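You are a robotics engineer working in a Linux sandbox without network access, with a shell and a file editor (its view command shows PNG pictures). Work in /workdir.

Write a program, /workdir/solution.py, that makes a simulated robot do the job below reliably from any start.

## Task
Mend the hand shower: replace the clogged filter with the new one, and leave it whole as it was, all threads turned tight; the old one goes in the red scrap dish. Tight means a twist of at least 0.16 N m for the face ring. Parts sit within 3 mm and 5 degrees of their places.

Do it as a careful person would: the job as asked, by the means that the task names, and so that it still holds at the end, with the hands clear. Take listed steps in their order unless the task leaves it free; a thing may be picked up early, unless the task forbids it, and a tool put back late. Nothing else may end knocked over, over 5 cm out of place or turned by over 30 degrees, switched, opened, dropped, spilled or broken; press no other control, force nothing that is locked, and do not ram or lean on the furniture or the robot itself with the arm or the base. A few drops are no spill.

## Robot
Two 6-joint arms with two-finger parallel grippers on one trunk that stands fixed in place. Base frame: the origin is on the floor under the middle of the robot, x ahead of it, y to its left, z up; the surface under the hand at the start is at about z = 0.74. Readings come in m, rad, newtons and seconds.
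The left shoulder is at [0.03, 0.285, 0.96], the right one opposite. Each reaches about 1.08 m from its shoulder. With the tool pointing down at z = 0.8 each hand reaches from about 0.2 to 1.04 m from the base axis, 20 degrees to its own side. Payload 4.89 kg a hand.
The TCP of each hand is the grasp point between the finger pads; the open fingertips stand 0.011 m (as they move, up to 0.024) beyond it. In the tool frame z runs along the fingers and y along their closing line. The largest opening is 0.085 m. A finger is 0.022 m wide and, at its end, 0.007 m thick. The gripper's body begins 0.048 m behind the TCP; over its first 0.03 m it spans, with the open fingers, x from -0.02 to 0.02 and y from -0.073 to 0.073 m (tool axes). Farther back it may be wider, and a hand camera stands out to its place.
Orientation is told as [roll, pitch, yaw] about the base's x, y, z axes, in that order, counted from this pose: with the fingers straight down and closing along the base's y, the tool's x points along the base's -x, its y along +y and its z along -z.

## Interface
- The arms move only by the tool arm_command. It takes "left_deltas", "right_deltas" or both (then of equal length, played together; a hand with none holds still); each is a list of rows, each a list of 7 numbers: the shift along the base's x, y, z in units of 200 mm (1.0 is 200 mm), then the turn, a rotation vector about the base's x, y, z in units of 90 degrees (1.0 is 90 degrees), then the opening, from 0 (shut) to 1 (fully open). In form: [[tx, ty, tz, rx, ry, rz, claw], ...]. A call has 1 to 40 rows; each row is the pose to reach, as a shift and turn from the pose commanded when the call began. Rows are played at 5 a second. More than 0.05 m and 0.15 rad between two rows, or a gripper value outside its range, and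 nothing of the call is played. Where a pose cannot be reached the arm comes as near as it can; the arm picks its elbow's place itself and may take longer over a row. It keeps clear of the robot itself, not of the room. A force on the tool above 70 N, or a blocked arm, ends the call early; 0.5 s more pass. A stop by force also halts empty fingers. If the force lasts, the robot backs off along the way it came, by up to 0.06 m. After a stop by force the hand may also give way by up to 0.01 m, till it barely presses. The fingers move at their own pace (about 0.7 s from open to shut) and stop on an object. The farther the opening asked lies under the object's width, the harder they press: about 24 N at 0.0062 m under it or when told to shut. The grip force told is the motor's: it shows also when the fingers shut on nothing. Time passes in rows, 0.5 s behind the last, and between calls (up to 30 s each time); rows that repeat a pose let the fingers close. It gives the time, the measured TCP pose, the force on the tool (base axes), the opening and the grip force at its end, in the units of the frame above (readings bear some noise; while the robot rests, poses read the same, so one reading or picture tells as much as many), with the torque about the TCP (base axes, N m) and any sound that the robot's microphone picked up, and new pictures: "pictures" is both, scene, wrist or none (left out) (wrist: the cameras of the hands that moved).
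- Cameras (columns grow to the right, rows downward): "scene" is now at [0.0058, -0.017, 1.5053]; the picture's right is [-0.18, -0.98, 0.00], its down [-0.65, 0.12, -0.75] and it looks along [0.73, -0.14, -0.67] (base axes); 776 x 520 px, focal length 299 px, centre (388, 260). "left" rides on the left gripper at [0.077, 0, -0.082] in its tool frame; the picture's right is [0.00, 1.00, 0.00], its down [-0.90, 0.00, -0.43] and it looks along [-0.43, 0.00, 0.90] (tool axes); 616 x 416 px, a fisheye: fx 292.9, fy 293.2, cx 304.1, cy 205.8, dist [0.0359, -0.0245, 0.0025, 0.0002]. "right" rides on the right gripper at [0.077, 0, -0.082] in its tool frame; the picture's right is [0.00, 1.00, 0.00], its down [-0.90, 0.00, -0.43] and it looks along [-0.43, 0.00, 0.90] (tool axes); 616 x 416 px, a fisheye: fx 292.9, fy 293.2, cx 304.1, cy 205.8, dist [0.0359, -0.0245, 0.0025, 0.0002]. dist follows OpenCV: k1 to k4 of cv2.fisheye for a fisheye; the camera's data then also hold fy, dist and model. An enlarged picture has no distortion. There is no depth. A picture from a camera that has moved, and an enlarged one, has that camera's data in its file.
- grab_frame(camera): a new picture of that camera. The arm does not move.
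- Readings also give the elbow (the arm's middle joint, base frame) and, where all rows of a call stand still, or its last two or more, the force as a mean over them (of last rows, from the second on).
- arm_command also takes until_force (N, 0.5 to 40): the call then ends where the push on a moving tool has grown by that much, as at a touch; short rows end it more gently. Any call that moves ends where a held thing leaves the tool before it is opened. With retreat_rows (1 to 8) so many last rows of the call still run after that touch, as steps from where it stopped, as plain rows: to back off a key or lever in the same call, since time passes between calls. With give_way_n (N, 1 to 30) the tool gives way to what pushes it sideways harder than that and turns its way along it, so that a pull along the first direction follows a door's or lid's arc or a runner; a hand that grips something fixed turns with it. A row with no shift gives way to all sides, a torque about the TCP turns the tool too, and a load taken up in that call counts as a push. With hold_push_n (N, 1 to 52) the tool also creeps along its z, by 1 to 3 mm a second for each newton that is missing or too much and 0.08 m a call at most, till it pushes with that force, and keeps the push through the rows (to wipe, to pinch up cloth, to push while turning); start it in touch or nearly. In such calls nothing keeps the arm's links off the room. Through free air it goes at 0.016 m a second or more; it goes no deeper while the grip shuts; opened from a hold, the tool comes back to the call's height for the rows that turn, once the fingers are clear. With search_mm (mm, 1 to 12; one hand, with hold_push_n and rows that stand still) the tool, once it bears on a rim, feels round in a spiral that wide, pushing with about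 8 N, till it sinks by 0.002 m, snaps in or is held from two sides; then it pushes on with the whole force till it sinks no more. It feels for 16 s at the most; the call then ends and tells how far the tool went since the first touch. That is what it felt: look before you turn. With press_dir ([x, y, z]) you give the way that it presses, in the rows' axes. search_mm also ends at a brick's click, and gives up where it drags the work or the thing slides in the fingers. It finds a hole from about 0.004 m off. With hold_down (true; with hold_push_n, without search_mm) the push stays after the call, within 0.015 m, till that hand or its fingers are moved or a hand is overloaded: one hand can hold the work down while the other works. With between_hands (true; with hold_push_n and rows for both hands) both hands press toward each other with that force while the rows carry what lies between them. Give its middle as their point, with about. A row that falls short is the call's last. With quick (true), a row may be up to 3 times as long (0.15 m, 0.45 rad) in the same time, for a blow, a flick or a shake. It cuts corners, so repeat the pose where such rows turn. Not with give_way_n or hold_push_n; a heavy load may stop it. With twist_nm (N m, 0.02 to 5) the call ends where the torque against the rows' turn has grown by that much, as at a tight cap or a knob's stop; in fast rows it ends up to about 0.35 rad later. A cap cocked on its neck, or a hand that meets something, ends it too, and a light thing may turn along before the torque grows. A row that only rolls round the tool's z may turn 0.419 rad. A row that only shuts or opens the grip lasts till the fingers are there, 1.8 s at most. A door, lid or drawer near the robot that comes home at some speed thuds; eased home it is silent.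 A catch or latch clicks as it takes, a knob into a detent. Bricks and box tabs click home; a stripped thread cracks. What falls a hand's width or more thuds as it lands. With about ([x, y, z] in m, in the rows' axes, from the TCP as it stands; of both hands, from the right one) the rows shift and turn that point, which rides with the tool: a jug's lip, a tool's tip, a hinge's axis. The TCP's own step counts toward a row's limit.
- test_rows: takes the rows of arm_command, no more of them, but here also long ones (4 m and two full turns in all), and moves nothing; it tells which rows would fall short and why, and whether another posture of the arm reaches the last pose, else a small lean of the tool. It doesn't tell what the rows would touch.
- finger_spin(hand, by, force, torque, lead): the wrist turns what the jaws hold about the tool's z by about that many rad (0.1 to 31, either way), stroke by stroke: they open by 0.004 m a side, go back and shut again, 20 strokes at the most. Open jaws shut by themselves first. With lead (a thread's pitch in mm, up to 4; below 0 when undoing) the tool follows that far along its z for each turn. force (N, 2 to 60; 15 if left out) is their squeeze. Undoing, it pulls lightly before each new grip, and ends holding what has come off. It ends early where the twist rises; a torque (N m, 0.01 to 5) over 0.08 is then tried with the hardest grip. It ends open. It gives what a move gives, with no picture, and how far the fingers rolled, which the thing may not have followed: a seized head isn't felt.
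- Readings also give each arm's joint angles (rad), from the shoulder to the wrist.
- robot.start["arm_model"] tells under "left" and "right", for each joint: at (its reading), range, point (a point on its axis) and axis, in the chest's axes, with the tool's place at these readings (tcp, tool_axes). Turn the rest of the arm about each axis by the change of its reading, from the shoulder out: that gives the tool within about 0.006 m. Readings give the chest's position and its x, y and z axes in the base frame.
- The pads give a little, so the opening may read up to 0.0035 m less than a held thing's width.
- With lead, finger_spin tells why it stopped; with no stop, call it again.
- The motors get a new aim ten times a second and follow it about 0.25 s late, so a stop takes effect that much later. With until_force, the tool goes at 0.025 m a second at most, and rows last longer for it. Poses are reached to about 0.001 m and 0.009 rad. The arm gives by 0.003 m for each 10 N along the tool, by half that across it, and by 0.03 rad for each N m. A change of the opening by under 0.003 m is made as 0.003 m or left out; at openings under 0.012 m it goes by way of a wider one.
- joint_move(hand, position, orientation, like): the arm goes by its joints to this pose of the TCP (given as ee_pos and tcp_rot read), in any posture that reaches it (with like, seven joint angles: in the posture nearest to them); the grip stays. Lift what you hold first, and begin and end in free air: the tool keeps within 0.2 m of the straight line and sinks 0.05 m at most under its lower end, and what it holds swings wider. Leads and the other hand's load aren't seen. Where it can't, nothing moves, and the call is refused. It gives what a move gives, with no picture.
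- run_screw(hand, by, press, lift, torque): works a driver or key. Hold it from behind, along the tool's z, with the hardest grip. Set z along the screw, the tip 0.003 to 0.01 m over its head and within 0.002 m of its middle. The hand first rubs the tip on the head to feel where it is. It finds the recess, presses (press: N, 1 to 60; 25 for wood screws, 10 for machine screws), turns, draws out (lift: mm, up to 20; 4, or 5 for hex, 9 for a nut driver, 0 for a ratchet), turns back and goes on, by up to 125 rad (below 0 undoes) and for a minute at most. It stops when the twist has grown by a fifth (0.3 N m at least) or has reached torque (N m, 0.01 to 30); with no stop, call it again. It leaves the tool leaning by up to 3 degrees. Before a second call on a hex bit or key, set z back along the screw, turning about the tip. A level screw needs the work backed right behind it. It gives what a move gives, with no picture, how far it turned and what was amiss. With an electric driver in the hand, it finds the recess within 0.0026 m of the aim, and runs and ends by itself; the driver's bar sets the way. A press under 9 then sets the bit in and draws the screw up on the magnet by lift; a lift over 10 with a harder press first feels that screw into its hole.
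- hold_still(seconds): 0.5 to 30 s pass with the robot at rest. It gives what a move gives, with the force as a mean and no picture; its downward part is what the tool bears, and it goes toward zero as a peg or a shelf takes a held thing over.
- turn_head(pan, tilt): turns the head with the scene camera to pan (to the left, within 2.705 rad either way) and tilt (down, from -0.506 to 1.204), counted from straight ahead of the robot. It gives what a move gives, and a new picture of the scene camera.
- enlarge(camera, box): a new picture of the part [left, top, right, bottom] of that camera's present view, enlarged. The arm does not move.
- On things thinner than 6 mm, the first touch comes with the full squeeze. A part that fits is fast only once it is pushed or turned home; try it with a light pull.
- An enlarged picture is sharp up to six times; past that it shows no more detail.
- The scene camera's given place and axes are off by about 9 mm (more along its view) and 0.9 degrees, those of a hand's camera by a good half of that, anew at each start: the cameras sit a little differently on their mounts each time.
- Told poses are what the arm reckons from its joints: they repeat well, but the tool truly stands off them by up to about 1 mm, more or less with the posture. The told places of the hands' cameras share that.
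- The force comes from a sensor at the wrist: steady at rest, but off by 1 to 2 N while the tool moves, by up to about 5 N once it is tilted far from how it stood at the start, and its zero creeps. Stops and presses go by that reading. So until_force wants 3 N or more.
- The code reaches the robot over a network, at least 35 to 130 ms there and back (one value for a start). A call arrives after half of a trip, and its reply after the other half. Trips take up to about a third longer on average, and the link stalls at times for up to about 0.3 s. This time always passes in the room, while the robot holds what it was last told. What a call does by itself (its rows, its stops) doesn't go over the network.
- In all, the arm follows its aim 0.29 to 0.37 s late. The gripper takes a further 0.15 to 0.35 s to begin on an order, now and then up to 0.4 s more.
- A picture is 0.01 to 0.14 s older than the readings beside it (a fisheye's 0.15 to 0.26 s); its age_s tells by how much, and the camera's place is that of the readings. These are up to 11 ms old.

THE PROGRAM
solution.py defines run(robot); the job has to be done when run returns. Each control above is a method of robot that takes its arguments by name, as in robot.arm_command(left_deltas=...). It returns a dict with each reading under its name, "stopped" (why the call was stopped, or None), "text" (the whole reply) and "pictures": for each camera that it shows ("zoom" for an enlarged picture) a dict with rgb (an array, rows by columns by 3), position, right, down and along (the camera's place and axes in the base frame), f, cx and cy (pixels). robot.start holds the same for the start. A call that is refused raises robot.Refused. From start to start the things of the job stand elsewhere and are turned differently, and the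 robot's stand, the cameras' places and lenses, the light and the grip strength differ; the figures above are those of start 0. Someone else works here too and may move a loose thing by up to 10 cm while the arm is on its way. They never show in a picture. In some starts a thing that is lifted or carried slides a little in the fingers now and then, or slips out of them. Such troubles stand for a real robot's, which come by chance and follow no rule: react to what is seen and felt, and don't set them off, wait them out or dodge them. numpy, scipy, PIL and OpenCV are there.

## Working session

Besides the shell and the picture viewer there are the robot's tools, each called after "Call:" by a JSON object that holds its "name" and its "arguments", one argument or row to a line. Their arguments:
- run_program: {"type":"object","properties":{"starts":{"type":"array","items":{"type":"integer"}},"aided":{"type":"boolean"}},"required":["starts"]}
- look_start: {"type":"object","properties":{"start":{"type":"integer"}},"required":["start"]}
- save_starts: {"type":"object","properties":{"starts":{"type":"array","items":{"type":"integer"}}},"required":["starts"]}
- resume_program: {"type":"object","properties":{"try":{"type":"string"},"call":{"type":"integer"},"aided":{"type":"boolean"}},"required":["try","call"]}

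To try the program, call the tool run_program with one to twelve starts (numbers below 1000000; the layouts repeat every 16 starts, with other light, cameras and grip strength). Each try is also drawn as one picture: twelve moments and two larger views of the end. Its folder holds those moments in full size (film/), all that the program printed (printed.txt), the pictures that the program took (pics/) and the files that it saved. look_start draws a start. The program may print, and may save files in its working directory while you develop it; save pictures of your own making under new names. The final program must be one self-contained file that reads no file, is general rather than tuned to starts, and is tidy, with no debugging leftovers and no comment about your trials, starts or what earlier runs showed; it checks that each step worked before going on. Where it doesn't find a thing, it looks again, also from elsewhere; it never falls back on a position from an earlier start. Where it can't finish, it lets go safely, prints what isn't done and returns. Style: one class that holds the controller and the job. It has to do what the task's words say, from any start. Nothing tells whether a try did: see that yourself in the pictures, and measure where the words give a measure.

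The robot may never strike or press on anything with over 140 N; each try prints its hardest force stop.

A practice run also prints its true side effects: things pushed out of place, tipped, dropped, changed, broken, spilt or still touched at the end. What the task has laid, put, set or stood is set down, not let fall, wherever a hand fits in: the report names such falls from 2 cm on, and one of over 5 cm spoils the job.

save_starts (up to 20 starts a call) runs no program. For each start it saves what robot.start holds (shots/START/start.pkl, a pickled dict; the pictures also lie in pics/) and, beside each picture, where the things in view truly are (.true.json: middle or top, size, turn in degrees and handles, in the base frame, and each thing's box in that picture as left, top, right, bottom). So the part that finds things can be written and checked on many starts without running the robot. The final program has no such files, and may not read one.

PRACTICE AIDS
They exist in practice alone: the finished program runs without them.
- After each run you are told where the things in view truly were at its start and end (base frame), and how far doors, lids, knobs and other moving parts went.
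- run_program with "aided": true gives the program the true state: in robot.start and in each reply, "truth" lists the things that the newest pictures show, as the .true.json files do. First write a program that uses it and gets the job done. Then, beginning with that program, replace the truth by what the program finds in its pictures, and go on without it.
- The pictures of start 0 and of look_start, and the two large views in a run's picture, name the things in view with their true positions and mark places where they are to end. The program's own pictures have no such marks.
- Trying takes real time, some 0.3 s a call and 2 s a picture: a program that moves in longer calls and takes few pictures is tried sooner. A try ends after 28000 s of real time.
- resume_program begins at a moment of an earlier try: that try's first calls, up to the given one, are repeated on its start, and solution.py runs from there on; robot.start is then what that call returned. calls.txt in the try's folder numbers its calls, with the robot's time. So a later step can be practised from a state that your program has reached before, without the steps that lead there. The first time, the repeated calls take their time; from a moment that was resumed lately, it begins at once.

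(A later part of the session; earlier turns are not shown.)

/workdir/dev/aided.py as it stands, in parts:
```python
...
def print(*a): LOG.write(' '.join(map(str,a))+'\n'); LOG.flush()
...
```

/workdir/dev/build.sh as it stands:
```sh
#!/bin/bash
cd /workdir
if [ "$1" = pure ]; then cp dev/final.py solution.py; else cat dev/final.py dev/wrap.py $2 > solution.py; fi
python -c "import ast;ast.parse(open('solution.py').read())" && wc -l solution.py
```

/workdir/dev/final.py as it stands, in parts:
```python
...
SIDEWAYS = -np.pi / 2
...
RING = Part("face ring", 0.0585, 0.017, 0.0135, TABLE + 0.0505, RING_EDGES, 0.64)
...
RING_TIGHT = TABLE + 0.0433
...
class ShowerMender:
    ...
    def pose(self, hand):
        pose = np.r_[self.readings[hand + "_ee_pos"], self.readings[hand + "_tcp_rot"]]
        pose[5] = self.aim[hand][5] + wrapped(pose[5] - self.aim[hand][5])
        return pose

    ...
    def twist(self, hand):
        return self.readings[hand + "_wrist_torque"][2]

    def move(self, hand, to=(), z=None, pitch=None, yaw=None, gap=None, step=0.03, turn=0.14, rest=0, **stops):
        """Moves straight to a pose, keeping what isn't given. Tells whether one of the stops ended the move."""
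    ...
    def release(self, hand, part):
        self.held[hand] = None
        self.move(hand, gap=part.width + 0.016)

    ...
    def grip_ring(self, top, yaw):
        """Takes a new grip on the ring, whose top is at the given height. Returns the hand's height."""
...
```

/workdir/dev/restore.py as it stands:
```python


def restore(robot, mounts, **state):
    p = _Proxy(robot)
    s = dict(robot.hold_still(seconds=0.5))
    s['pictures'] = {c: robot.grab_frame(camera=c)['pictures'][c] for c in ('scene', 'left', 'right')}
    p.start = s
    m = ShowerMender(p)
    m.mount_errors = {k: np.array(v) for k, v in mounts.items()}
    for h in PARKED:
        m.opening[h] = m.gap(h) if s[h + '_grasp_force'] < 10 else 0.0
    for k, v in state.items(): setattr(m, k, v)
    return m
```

Call:
{"name": "run_program", "arguments": {
  "starts": [67,68,69,70,71,72,73,74,75,76,77,78]
}}

```text
start 67: the program ran to its end; ended at 617 s after 365 calls; force stops 0; side effects: none; picture: runs/030_start67/film.png
truly, at the start (base frame, m): hand shower middle [0.754, -0.085, 0.758], turned -102.0 degrees; new filter middle [0.814, 0.128, 0.765], turned -104.0 degrees; spray plate middle [0.769, -0.015, 0.784], turned -102.0 degrees; face ring middle [0.769, -0.015, 0.775], turned -102.0 degrees; red scrap dish top [0.882, -0.355, 0.744], turned -107.0 degrees; spares tray middle [0.849, 0.193, 0.745], turned -88.0 degrees
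truly, at the end (base frame, m): hand shower middle [0.75, -0.082, 0.758], turned -101.0 degrees; new filter middle [0.763, -0.011, 0.768], turned 173.0 degrees; spray plate middle [0.764, -0.011, 0.784], turned -101.0 degrees; face ring middle [0.763, -0.011, 0.775], turned -102.0 degrees; clogged filter middle [0.871, -0.357, 0.764], turned -126.0 degrees; red scrap dish top [0.882, -0.355, 0.744], turned -107.0 degrees; spares tray middle [0.849, 0.193, 0.745], turned -88.0 degrees
Trying again: the new filter is not between the fingers.
Done: the new filter is in, the ring is tight and the clogged filter is in the scrap dish.

start 68: the program ran to its end; ended at 627 s after 357 calls; force stops 0; side effects: none; picture: runs/030_start68/film.png
truly, at the start (base frame, m): hand shower middle [0.831, -0.239, 0.758], turned -89.0 degrees; new filter middle [0.86, 0.071, 0.765], turned -22.0 degrees; spray plate middle [0.829, -0.167, 0.784], turned -89.0 degrees; face ring middle [0.829, -0.167, 0.775], turned -89.0 degrees; red scrap dish top [0.916, -0.464, 0.744], turned -118.0 degrees
truly, at the end (base frame, m): hand shower middle [0.833, -0.237, 0.758], turned -88.0 degrees; new filter middle [0.83, -0.165, 0.768], turned -85.0 degrees; spray plate middle [0.83, -0.165, 0.784], turned -94.0 degrees; face ring middle [0.831, -0.165, 0.775], turned -88.0 degrees; clogged filter middle [0.885, -0.469, 0.764], turned -134.0 degrees; red scrap dish top [0.916, -0.464, 0.744], turned -118.0 degrees
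Done: the new filter is in, the ring is tight and the clogged filter is in the scrap dish.

start 69: the program ran to its end; ended at 639 s after 364 calls; force stops 0; side effects: none; picture: runs/030_start69/film.png
truly, at the start (base frame, m): hand shower middle [0.871, -0.188, 0.758], turned -77.0 degrees; new filter middle [0.884, 0.03, 0.765], turned -77.0 degrees; spray plate middle [0.855, -0.118, 0.784], turned -77.0 degrees; face ring middle [0.855, -0.118, 0.775], turned -77.0 degrees; red scrap dish top [0.979, -0.411, 0.744], turned -71.0 degrees; spares tray middle [0.907, 0.102, 0.745], turned -95.0 degrees
truly, at the end (base frame, m): hand shower middle [0.868, -0.188, 0.758], turned -77.0 degrees; new filter middle [0.852, -0.118, 0.768], turned -130.0 degrees; spray plate middle [0.852, -0.118, 0.784], turned -81.0 degrees; face ring middle [0.852, -0.118, 0.775], turned -77.0 degrees; clogged filter middle [0.957, -0.42, 0.764], turned -131.0 degrees; red scrap dish top [0.979, -0.411, 0.744], turned -71.0 degrees
Trying again: the spray plate is not between the fingers.
Done: the new filter is in, the ring is tight and the clogged filter is in the scrap dish.

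start 70: the program ran to its end; ended at 641 s after 375 calls; force stops 0; side effects: none; picture: runs/030_start70/film.png
truly, at the start (base frame, m): hand shower middle [0.913, -0.195, 0.758], turned -62.0 degrees; new filter middle [0.897, 0.045, 0.765], turned 78.0 degrees; spray plate middle [0.88, -0.131, 0.784], turned -62.0 degrees; face ring middle [0.88, -0.131, 0.775], turned -62.0 degrees; red scrap dish top [0.902, -0.405, 0.744], turned -110.0 degrees; red scrap dish middle [0.902, -0.405, 0.752], turned -110.0 degrees; spares tray middle [0.855, 0.095, 0.745], turned -72.0 degrees
truly, at the end (base frame, m): hand shower middle [0.909, -0.19, 0.758], turned -62.0 degrees; new filter middle [0.876, -0.126, 0.768], turned 39.0 degrees; spray plate middle [0.876, -0.126, 0.784], turned -65.0 degrees; face ring middle [0.875, -0.126, 0.775], turned -65.0 degrees; clogged filter middle [0.868, -0.413, 0.764], turned -130.0 degrees; red scrap dish top [0.902, -0.405, 0.744], turned -110.0 degrees; blue pyjama top middle [0.843, 0.479, 0.776], its own corners (two of the hem, then the upper outer ends) [[0.764, 0.475, 0.745], [0.836, 0.483, 0.745], [0.892, 0.381, 0.745], [0.788, 0.556, 0.745]], the middle of its top edge [0.927, 0.456, 0.749], 20% lying open; wash tub middle [0.84, 0.47, 0.785], turned -90.0 degrees
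Done: the new filter is in, the ring is tight and the clogged filter is in the scrap dish.

start 71: the program ran to its end; ended at 638 s after 357 calls; force stops 0; side effects: none; picture: runs/030_start71/film.png
truly, at the start (base frame, m): hand shower middle [0.773, -0.144, 0.758], turned -50.0 degrees; new filter middle [0.847, 0.092, 0.765], turned 60.0 degrees; spray plate middle [0.727, -0.089, 0.784], turned -50.0 degrees; face ring middle [0.727, -0.089, 0.775], turned -50.0 degrees; red scrap dish top [0.86, -0.355, 0.744], turned -110.0 degrees; red scrap dish middle [0.86, -0.355, 0.752], turned -110.0 degrees
truly, at the end (base frame, m): hand shower middle [0.77, -0.138, 0.758], turned -50.0 degrees; new filter middle [0.724, -0.083, 0.768], turned 29.0 degrees; spray plate middle [0.724, -0.083, 0.784], turned -42.0 degrees; face ring middle [0.724, -0.083, 0.775], turned 117.0 degrees; clogged filter middle [0.848, -0.356, 0.764], turned -124.0 degrees; red scrap dish top [0.86, -0.355, 0.744], turned -110.0 degrees; blue pyjama top middle [0.843, 0.479, 0.776], its own corners (two of the hem, then the upper outer ends) [[0.764, 0.475, 0.745], [0.836, 0.483, 0.745], [0.892, 0.381, 0.745], [0.788, 0.556, 0.745]], the middle of its top edge [0.927, 0.456, 0.749], 20% lying open; wash tub middle [0.84, 0.47, 0.785], turned -90.0 degrees
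Done: the new filter is in, the ring is tight and the clogged filter is in the scrap dish.

start 72: the program ran to its end; ended at 666 s after 384 calls; force stops 0; side effects: none; picture: runs/030_start72/film.png
truly, at the start (base frame, m): hand shower middle [0.764, -0.183, 0.758], turned -96.0 degrees; new filter middle [0.808, 0.093, 0.765], turned -174.0 degrees; spray plate middle [0.771, -0.111, 0.784], turned -96.0 degrees; face ring middle [0.771, -0.111, 0.775], turned -96.0 degrees; red scrap dish top [0.85, -0.411, 0.744], turned -107.0 degrees; red scrap dish middle [0.85, -0.411, 0.752], turned -107.0 degrees; spares tray middle [0.841, 0.069, 0.745], turned -97.0 degrees
truly, at the end (base frame, m): hand shower middle [0.766, -0.184, 0.758], turned -96.0 degrees; spray plate middle [0.774, -0.112, 0.784], turned -84.0 degrees; face ring middle [0.774, -0.112, 0.775], turned -93.0 degrees; clogged filter middle [0.832, -0.419, 0.764], turned -124.0 degrees; red scrap dish top [0.85, -0.411, 0.744], turned -107.0 degrees; blue pyjama top middle [0.843, 0.479, 0.776], its own corners (two of the hem, then the upper outer ends) [[0.764, 0.475, 0.745], [0.836, 0.483, 0.745], [0.892, 0.381, 0.745], [0.788, 0.556, 0.745]], the middle of its top edge [0.927, 0.456, 0.749], 20% lying open; wash tub middle [0.84, 0.47, 0.785], turned -90.0 degrees; red scrap dish middle [0.85, -0.411, 0.752], turned -107.0 degrees
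Trying again: the face ring is not between the fingers.
Trying again: the handle slipped out of the fingers.
Trying again: the clogged filter slipped out of the fingers.
Done: the new filter is in, the ring is tight and the clogged filter is in the scrap dish.

start 73: the program ran to its end; ended at 642 s after 356 calls; force stops 0; side effects: none; picture: runs/030_start73/film.png
truly, at the start (base frame, m): hand shower middle [0.762, -0.188, 0.758], turned -41.0 degrees; new filter middle [0.865, 0.121, 0.765], turned -18.0 degrees; spray plate middle [0.708, -0.141, 0.784], turned -41.0 degrees; face ring middle [0.708, -0.141, 0.775], turned -41.0 degrees; red scrap dish top [0.88, -0.414, 0.744], turned -86.0 degrees; spares tray middle [0.86, 0.082, 0.745], turned -91.0 degrees
truly, at the end (base frame, m): hand shower middle [0.763, -0.187, 0.758], turned -42.0 degrees; new filter middle [0.71, -0.138, 0.768], turned -41.0 degrees; spray plate middle [0.71, -0.138, 0.784], turned -38.0 degrees; face ring middle [0.71, -0.139, 0.775], turned -46.0 degrees; clogged filter middle [0.865, -0.415, 0.764], turned -125.0 degrees; red scrap dish top [0.88, -0.414, 0.744], turned -86.0 degrees; blue pyjama top middle [0.843, 0.479, 0.776], its own corners (two of the hem, then the upper outer ends) [[0.764, 0.475, 0.745], [0.836, 0.483, 0.745], [0.892, 0.381, 0.745], [0.788, 0.556, 0.745]], the middle of its top edge [0.927, 0.456, 0.749], 20% lying open; wash tub middle [0.84, 0.47, 0.785], turned -90.0 degrees
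Done: the new filter is in, the ring is tight and the clogged filter is in the scrap dish.

start 74: the program ran to its end; ended at 671 s after 372 calls; force stops 0; side effects: none; picture: runs/030_start74/film.png
truly, at the start (base frame, m): hand shower middle [0.819, -0.185, 0.758], turned -115.0 degrees; new filter middle [0.899, 0.094, 0.765], turned -175.0 degrees; spray plate middle [0.85, -0.119, 0.784], turned -115.0 degrees; face ring middle [0.85, -0.119, 0.775], turned -115.0 degrees; red scrap dish top [0.908, -0.427, 0.744], turned -94.0 degrees; red scrap dish middle [0.908, -0.427, 0.752], turned -94.0 degrees
truly, at the end (base frame, m): hand shower middle [0.824, -0.185, 0.758], turned -115.0 degrees; new filter middle [0.855, -0.12, 0.768], turned 95.0 degrees; spray plate middle [0.855, -0.121, 0.784], turned -117.0 degrees; face ring middle [0.855, -0.12, 0.775], turned 52.0 degrees; clogged filter middle [0.875, -0.426, 0.764], turned -130.0 degrees; red scrap dish top [0.908, -0.427, 0.744], turned -94.0 degrees; blue pyjama top middle [0.843, 0.479, 0.776], its own corners (two of the hem, then the upper outer ends) [[0.764, 0.475, 0.745], [0.836, 0.483, 0.745], [0.892, 0.381, 0.745], [0.788, 0.556, 0.745]], the middle of its top edge [0.927, 0.456, 0.749], 20% lying open; wash tub middle [0.84, 0.47, 0.785], turned -90.0 degrees
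Done: the new filter is in, the ring is tight and the clogged filter is in the scrap dish.

start 75: the program ran to its end; ended at 670 s after 369 calls; force stops 0; side effects: none; picture: runs/030_start75/film.png
truly, at the start (base frame, m): hand shower middle [0.82, -0.146, 0.758], turned -128.0 degrees; new filter middle [0.898, 0.079, 0.765], turned 177.0 degrees; spray plate middle [0.864, -0.089, 0.784], turned -128.0 degrees; face ring middle [0.864, -0.089, 0.775], turned -128.0 degrees; red scrap dish top [0.912, -0.356, 0.744], turned -98.0 degrees; spares tray middle [0.901, 0.103, 0.745], turned -91.0 degrees
truly, at the end (base frame, m): hand shower middle [0.822, -0.15, 0.758], turned -128.0 degrees; new filter middle [0.867, -0.094, 0.768], turned 71.0 degrees; spray plate middle [0.866, -0.093, 0.785], turned -136.0 degrees; face ring middle [0.866, -0.094, 0.775], turned -134.0 degrees; clogged filter middle [0.881, -0.369, 0.764], turned -128.0 degrees; red scrap dish top [0.912, -0.356, 0.744], turned -98.0 degrees
Done: the new filter is in, the ring is tight and the clogged filter is in the scrap dish.

start 76: the program ran to its end; ended at 631 s after 354 calls; force stops 0; side effects: none; picture: runs/030_start76/film.png
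truly, at the start (base frame, m): hand shower middle [0.808, -0.159, 0.758], turned -89.0 degrees; new filter middle [0.789, 0.104, 0.765], turned 31.0 degrees; spray plate middle [0.807, -0.087, 0.784], turned -89.0 degrees; face ring middle [0.807, -0.087, 0.775], turned -89.0 degrees; red scrap dish top [0.856, -0.358, 0.744], turned -94.0 degrees; spares tray middle [0.841, 0.105, 0.745], turned -91.0 degrees; red scrap dish middle [0.856, -0.358, 0.752], turned -94.0 degrees
truly, at the end (base frame, m): hand shower middle [0.812, -0.156, 0.758], turned -90.0 degrees; new filter middle [0.812, -0.085, 0.768], turned 31.0 degrees; spray plate middle [0.812, -0.084, 0.785], turned -86.0 degrees; face ring middle [0.812, -0.084, 0.775], turned -88.0 degrees; clogged filter middle [0.844, -0.361, 0.764], turned -126.0 degrees; red scrap dish top [0.856, -0.358, 0.744], turned -94.0 degrees; blue pyjama top middle [0.843, 0.479, 0.776], its own corners (two of the hem, then the upper outer ends) [[0.764, 0.475, 0.745], [0.836, 0.483, 0.745], [0.892, 0.381, 0.745], [0.788, 0.556, 0.745]], the middle of its top edge [0.927, 0.456, 0.749], 20% lying open; wash tub middle [0.84, 0.47, 0.785], turned -90.0 degrees
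Done: the new filter is in, the ring is tight and the clogged filter is in the scrap dish.

start 77: the program ran to its end; ended at 636 s after 370 calls; force stops 0; side effects: none; picture: runs/030_start77/film.png
truly, at the start (base frame, m): hand shower middle [0.775, -0.176, 0.758], turned -65.0 degrees; new filter middle [0.87, 0.105, 0.765], turned -177.0 degrees; spray plate middle [0.744, -0.111, 0.784], turned -65.0 degrees; face ring middle [0.744, -0.111, 0.775], turned -65.0 degrees; red scrap dish top [0.923, -0.43, 0.744], turned -91.0 degrees; spares tray middle [0.848, 0.111, 0.745], turned -87.0 degrees; red scrap dish middle [0.923, -0.43, 0.752], turned -91.0 degrees
truly, at the end (base frame, m): hand shower middle [0.771, -0.176, 0.758], turned -66.0 degrees; new filter middle [0.741, -0.109, 0.768], turned 143.0 degrees; spray plate middle [0.741, -0.11, 0.784], turned -61.0 degrees; face ring middle [0.741, -0.11, 0.775], turned 101.0 degrees; clogged filter middle [0.908, -0.429, 0.764], turned -131.0 degrees; red scrap dish top [0.923, -0.43, 0.744], turned -91.0 degrees; blue pyjama top middle [0.843, 0.479, 0.776], its own corners (two of the hem, then the upper outer ends) [[0.764, 0.475, 0.745], [0.836, 0.483, 0.745], [0.892, 0.381, 0.745], [0.788, 0.556, 0.745]], the middle of its top edge [0.927, 0.456, 0.749], 20% lying open; wash tub middle [0.84, 0.47, 0.785], turned -90.0 degrees
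Trying again: the spray plate is not between the fingers.
Done: the new filter is in, the ring is tight and the clogged filter is in the scrap dish.

start 78: the program ran to its end; ended at 625 s after 351 calls; force stops 0; side effects: none; picture: runs/030_start78/film.png
truly, at the start (base frame, m): hand shower middle [0.877, -0.18, 0.758], turned -71.0 degrees; new filter middle [0.776, 0.121, 0.765], turned -83.0 degrees; spray plate middle [0.854, -0.112, 0.784], turned -71.0 degrees; face ring middle [0.854, -0.112, 0.775], turned -71.0 degrees; red scrap dish top [0.889, -0.385, 0.744], turned -72.0 degrees; spares tray middle [0.846, 0.128, 0.745], turned -103.0 degrees
truly, at the end (base frame, m): hand shower middle [0.878, -0.182, 0.758], turned -70.0 degrees; new filter middle [0.854, -0.114, 0.768], turned -62.0 degrees; spray plate middle [0.853, -0.114, 0.784], turned -67.0 degrees; face ring middle [0.853, -0.114, 0.775], turned -72.0 degrees; clogged filter middle [0.858, -0.379, 0.764], turned -128.0 degrees; red scrap dish top [0.889, -0.385, 0.744], turned -72.0 degrees; blue pyjama top middle [0.843, 0.479, 0.776], its own corners (two of the hem, then the upper outer ends) [[0.764, 0.475, 0.745], [0.836, 0.483, 0.745], [0.892, 0.381, 0.745], [0.788, 0.556, 0.745]], the middle of its top edge [0.927, 0.456, 0.749], 20% lying open; wash tub middle [0.84, 0.47, 0.785], turned -90.0 degrees
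Done: the new filter is in, the ring is tight and the clogged filter is in the scrap dish.
```

```bash
cd /workdir && cmp solution.py runs/030_start71/solution.py && python - <<'E'
import re,glob
for s in range(67,79):
    rows=[l.split() for l in open(f'runs/030_start{s}/calls.txt') if l.strip()]
    kinds=[r[3] for r in rows]
    runs=[];n=0
    for i,k in enumerate(kinds+['x']):
        if k=='arm_command': n+=1
        else:
            if n>25: runs.append((i-n+1,i,n))
            n=0
    print(s,'uninterrupted move sequences (first call, last call, count):',runs, 'pics',len(glob.glob(f'runs/030_start{s}/pics/*.png')))
E
ls runs/030_start72/pics/*.png | sed 's/.*\///' | tr '\n' ' '; cat dev/mont.py
```

```text
67 uninterrupted move sequences (first call, last call, count): [(64, 107, 44), (249, 310, 62)] pics 83
68 uninterrupted move sequences (first call, last call, count): [(65, 110, 46), (239, 300, 62)] pics 80
69 uninterrupted move sequences (first call, last call, count): [(67, 110, 44), (247, 309, 63)] pics 83
70 uninterrupted move sequences (first call, last call, count): [(67, 110, 44), (256, 318, 63)] pics 85
71 uninterrupted move sequences (first call, last call, count): [(64, 113, 50), (246, 306, 61)] pics 76
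72 uninterrupted move sequences (first call, last call, count): [(65, 108, 44), (247, 308, 62)] pics 89
73 uninterrupted move sequences (first call, last call, count): [(67, 110, 44), (239, 301, 63)] pics 80
74 uninterrupted move sequences (first call, last call, count): [(67, 116, 50), (261, 323, 63)] pics 80
75 uninterrupted move sequences (first call, last call, count): [(64, 107, 44), (252, 312, 61)] pics 82
76 uninterrupted move sequences (first call, last call, count): [(64, 109, 46), (238, 299, 62)] pics 77
77 uninterrupted move sequences (first call, last call, count): [(67, 116, 50), (255, 315, 61)] pics 84
78 uninterrupted move sequences (first call, last call, count): [(64, 107, 44), (238, 298, 61)] pics 77
000_left.png 000_right.png 000_scene.png 001_scene.png 004_zoom.png 005_zoom.png 006_zoom.png 007_zoom.png 008_scene.png 009_zoom.png 010_zoom.png 011_zoom.png 012_scene.png 013_zoom.png 015_zoom.png 019_right.png 032_zoom.png 035_zoom.png 037_zoom.png 039_zoom.png 042_zoom.png 044_zoom.png 046_zoom.png 050_zoom.png 059_zoom.png 061_zoom.png 063_zoom.png 066_zoom.png 068_zoom.png 070_zoom.png 073_zoom.png 075_zoom.png 134_zoom.png 136_zoom.png 145_zoom.png 149_zoom.png 153_zoom.png 155_zoom.png 172_zoom.png 175_zoom.png 178_zoom.png 183_zoom.png 185_zoom.png 195_zoom.png 198_zoom.png 201_zoom.png 206_zoom.png 208_zoom.png 217_zoom.png 225_zoom.png 229_zoom.png 232_zoom.png 236_zoom.png 238_zoom.png 247_zoom.png 250_zoom.png 253_zoom.png 257_zoom.png 258_left.png 259_scene.png 261_zoom.png 263_zoom.png 266_zoom.png 270_zoom.png 273_zoom.png 281_zoom.png 283_zoom.png 352_zoom.png 354_zoom.png 360_zoom.png 364_right.png 371_zoom.png 374_right.png 384_zoom.png 387_zoom.png 390_zoom.png 394_zoom.png 397_zoom.png 399_zoom.png 404_zoom.png 405_right.png 408_zoom.png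 411_zoom.png 415_zoom.png 417_zoom.png 419_right.png 420_zoom.png 426_zoom.png 427_right.png import cv2,sys,numpy as np,os
def mont(files,out,cols=3,h=500):
    ims=[]
    for f in files:
        im=cv2.imread(f) if isinstance(f,str) else f
        im=cv2.resize(im,(int(im.shape[1]*h/im.shape[0]),h),interpolation=cv2.INTER_AREA if im.shape[0]>h else cv2.INTER_CUBIC)
        if isinstance(f,str): cv2.putText(im,'/'.join(f.split('/')[-3:]).replace('pics/',''),(3,12),0,0.42,(0,255,255),1)
        ims.append(im)
    w=max(i.shape[1] for i in ims)
    ims=[np.pad(i,((0,0),(0,w-i.shape[1]),(0,0))) for i in ims]
    while len(ims)%cols: ims.append(np.zeros_like(ims[0]))
    cv2.imwrite(out,np.vstack([np.hstack(ims[i:i+cols]) for i in range(0,len(ims),cols)]))
if __name__=='__main__':
    mont(sys.argv[4:],sys.argv[1],int(sys.argv[2]),int(sys.argv[3]))
```

View /workdir/runs/030_start72/film.png

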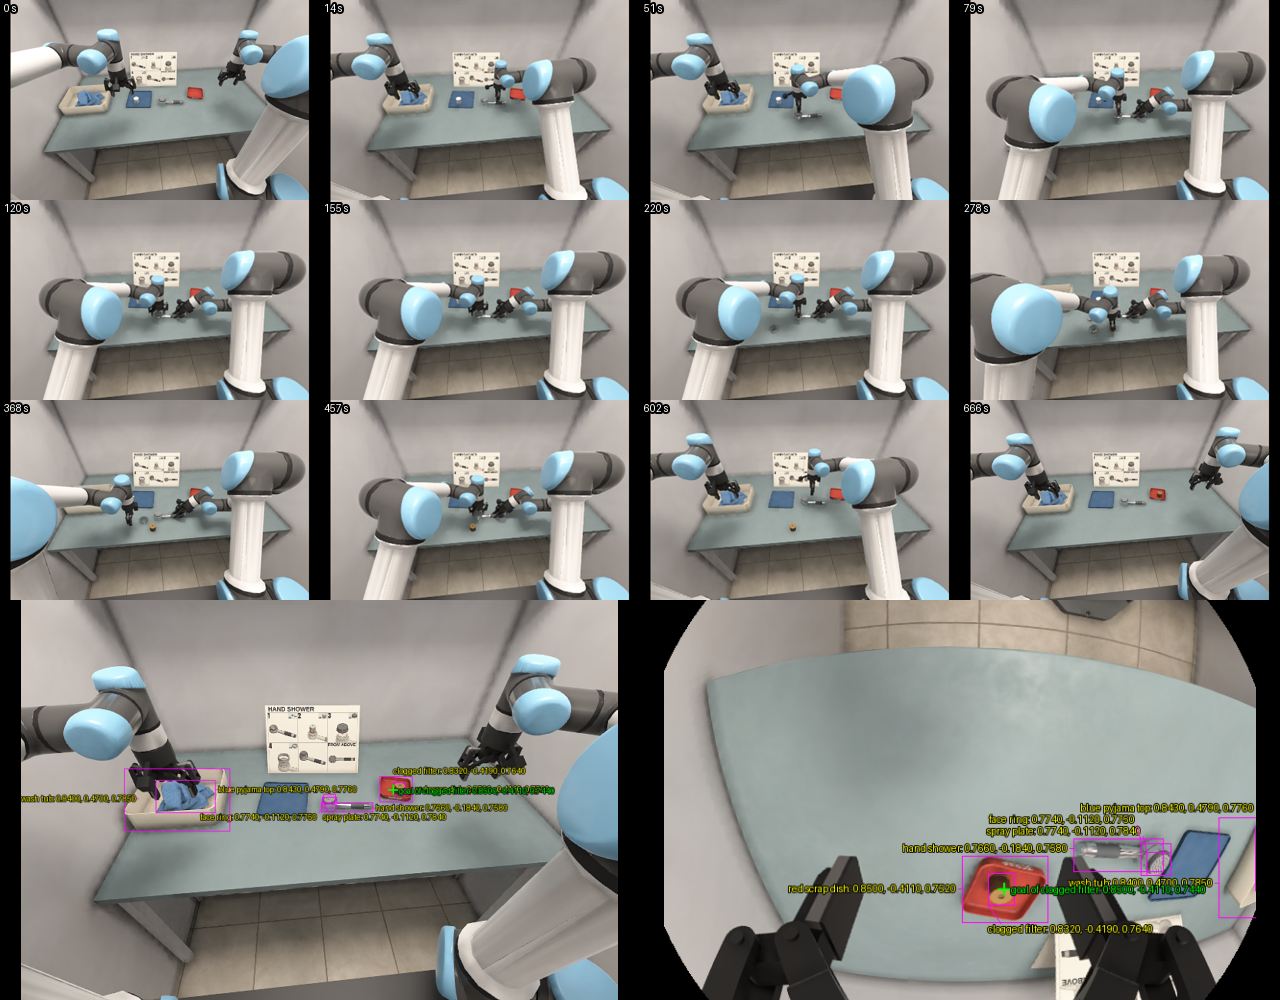

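```bash
cd /workdir && P=runs/030_start72/pics; python dev/mont.py /tmp/m.png 5 250 $P/185_zoom.png $P/208_zoom.png $P/217_zoom.png $P/247_zoom.png $P/354_zoom.png; sed -n 305,312p runs/030_start71/calls.txt
cat > /tmp/brk.py <<'E'


def run(robot):
    m = restore(robot, {})
    m.head = m.pose('left')[:2]
    m.grip_ring(RING_TIGHT, SIDEWAYS)
    out = []
    for _ in range(30):
        m.move('left', yaw=m.aim['left'][5] + 0.018, rest=2)
        out.append(m.twist('left'))
    print('twist while undoing in steps of 0.018 rad:', out)
    m.release('left', RING)
E
cat dev/restore.py /tmp/brk.py > /tmp/extra.py; dev/build.sh dev /tmp/extra.py
```

```text
305 564.6 s arm_command
306 565.9 s arm_command
307 566.0 s enlarge
308 567.4 s arm_command
309 567.5 s enlarge
310 568.6 s arm_command
311 571.7 s arm_command
312 573.2 s arm_command
1116 solution.py
```

View /tmp/m.png

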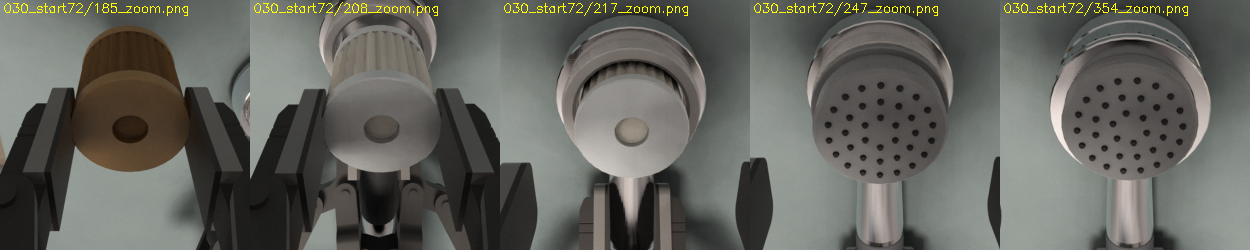

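Call:
{"name": "resume_program", "arguments": {
  "try": "030_start71",
  "call": 308
}}

```text
start 71: the program ran to its end; ended at 618 s after 40 calls; force stops 0; side effects: sh body is still touched; picture: runs/031_start71/film.png
truly, at the start (base frame, m): hand shower middle [0.773, -0.144, 0.758], turned -50.0 degrees; new filter middle [0.847, 0.092, 0.765], turned 60.0 degrees; spray plate middle [0.727, -0.089, 0.784], turned -50.0 degrees; face ring middle [0.727, -0.089, 0.775], turned -50.0 degrees; red scrap dish top [0.86, -0.355, 0.744], turned -110.0 degrees; red scrap dish middle [0.86, -0.355, 0.752], turned -110.0 degrees
truly, at the end (base frame, m): hand shower middle [0.63, -0.129, 0.758], turned -89.0 degrees; spray plate middle [0.628, -0.057, 0.785], turned -81.0 degrees; face ring middle [0.629, -0.057, 0.775], turned 108.0 degrees; clogged filter middle [0.536, -0.004, 0.76], turned -88.0 degrees; red scrap dish top [0.86, -0.355, 0.744], turned -110.0 degrees; red scrap dish middle [0.86, -0.355, 0.752], turned -110.0 degrees; spares tray middle [0.857, 0.121, 0.745], turned -117.0 degrees
twist while undoing in steps of 0.018 rad: [-0.31, -0.27, -0.29, -0.24, -0.31, -0.31, -0.2, -0.25, -0.27, -0.27, -0.24, -0.24, -0.22, -0.18, -0.22, -0.16, -0.17, -0.16, -0.15, -0.14, -0.1, -0.12, -0.11, -0.09, -0.08, -0.08, -0.06, -0.04, -0.04, -0.05]
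```

```bash
cd /workdir && dev/build.sh pure && for s in $(seq 67 78); do cmp solution.py runs/030_start$s/solution.py || echo DIFFERS $s; done; echo compared; tail -4 solution.py; cat runs/030_start*/printed.txt | sort | uniq -c
```

```text
1043 solution.py
compared


def run(robot):
    ShowerMender(robot).mend()
     12 Done: the new filter is in, the ring is tight and the clogged filter is in the scrap dish.
      1 Trying again: the clogged filter slipped out of the fingers.
      1 Trying again: the face ring is not between the fingers.
      1 Trying again: the handle slipped out of the fingers.
      1 Trying again: the new filter is not between the fingers.
      2 Trying again: the spray plate is not between the fingers.
```

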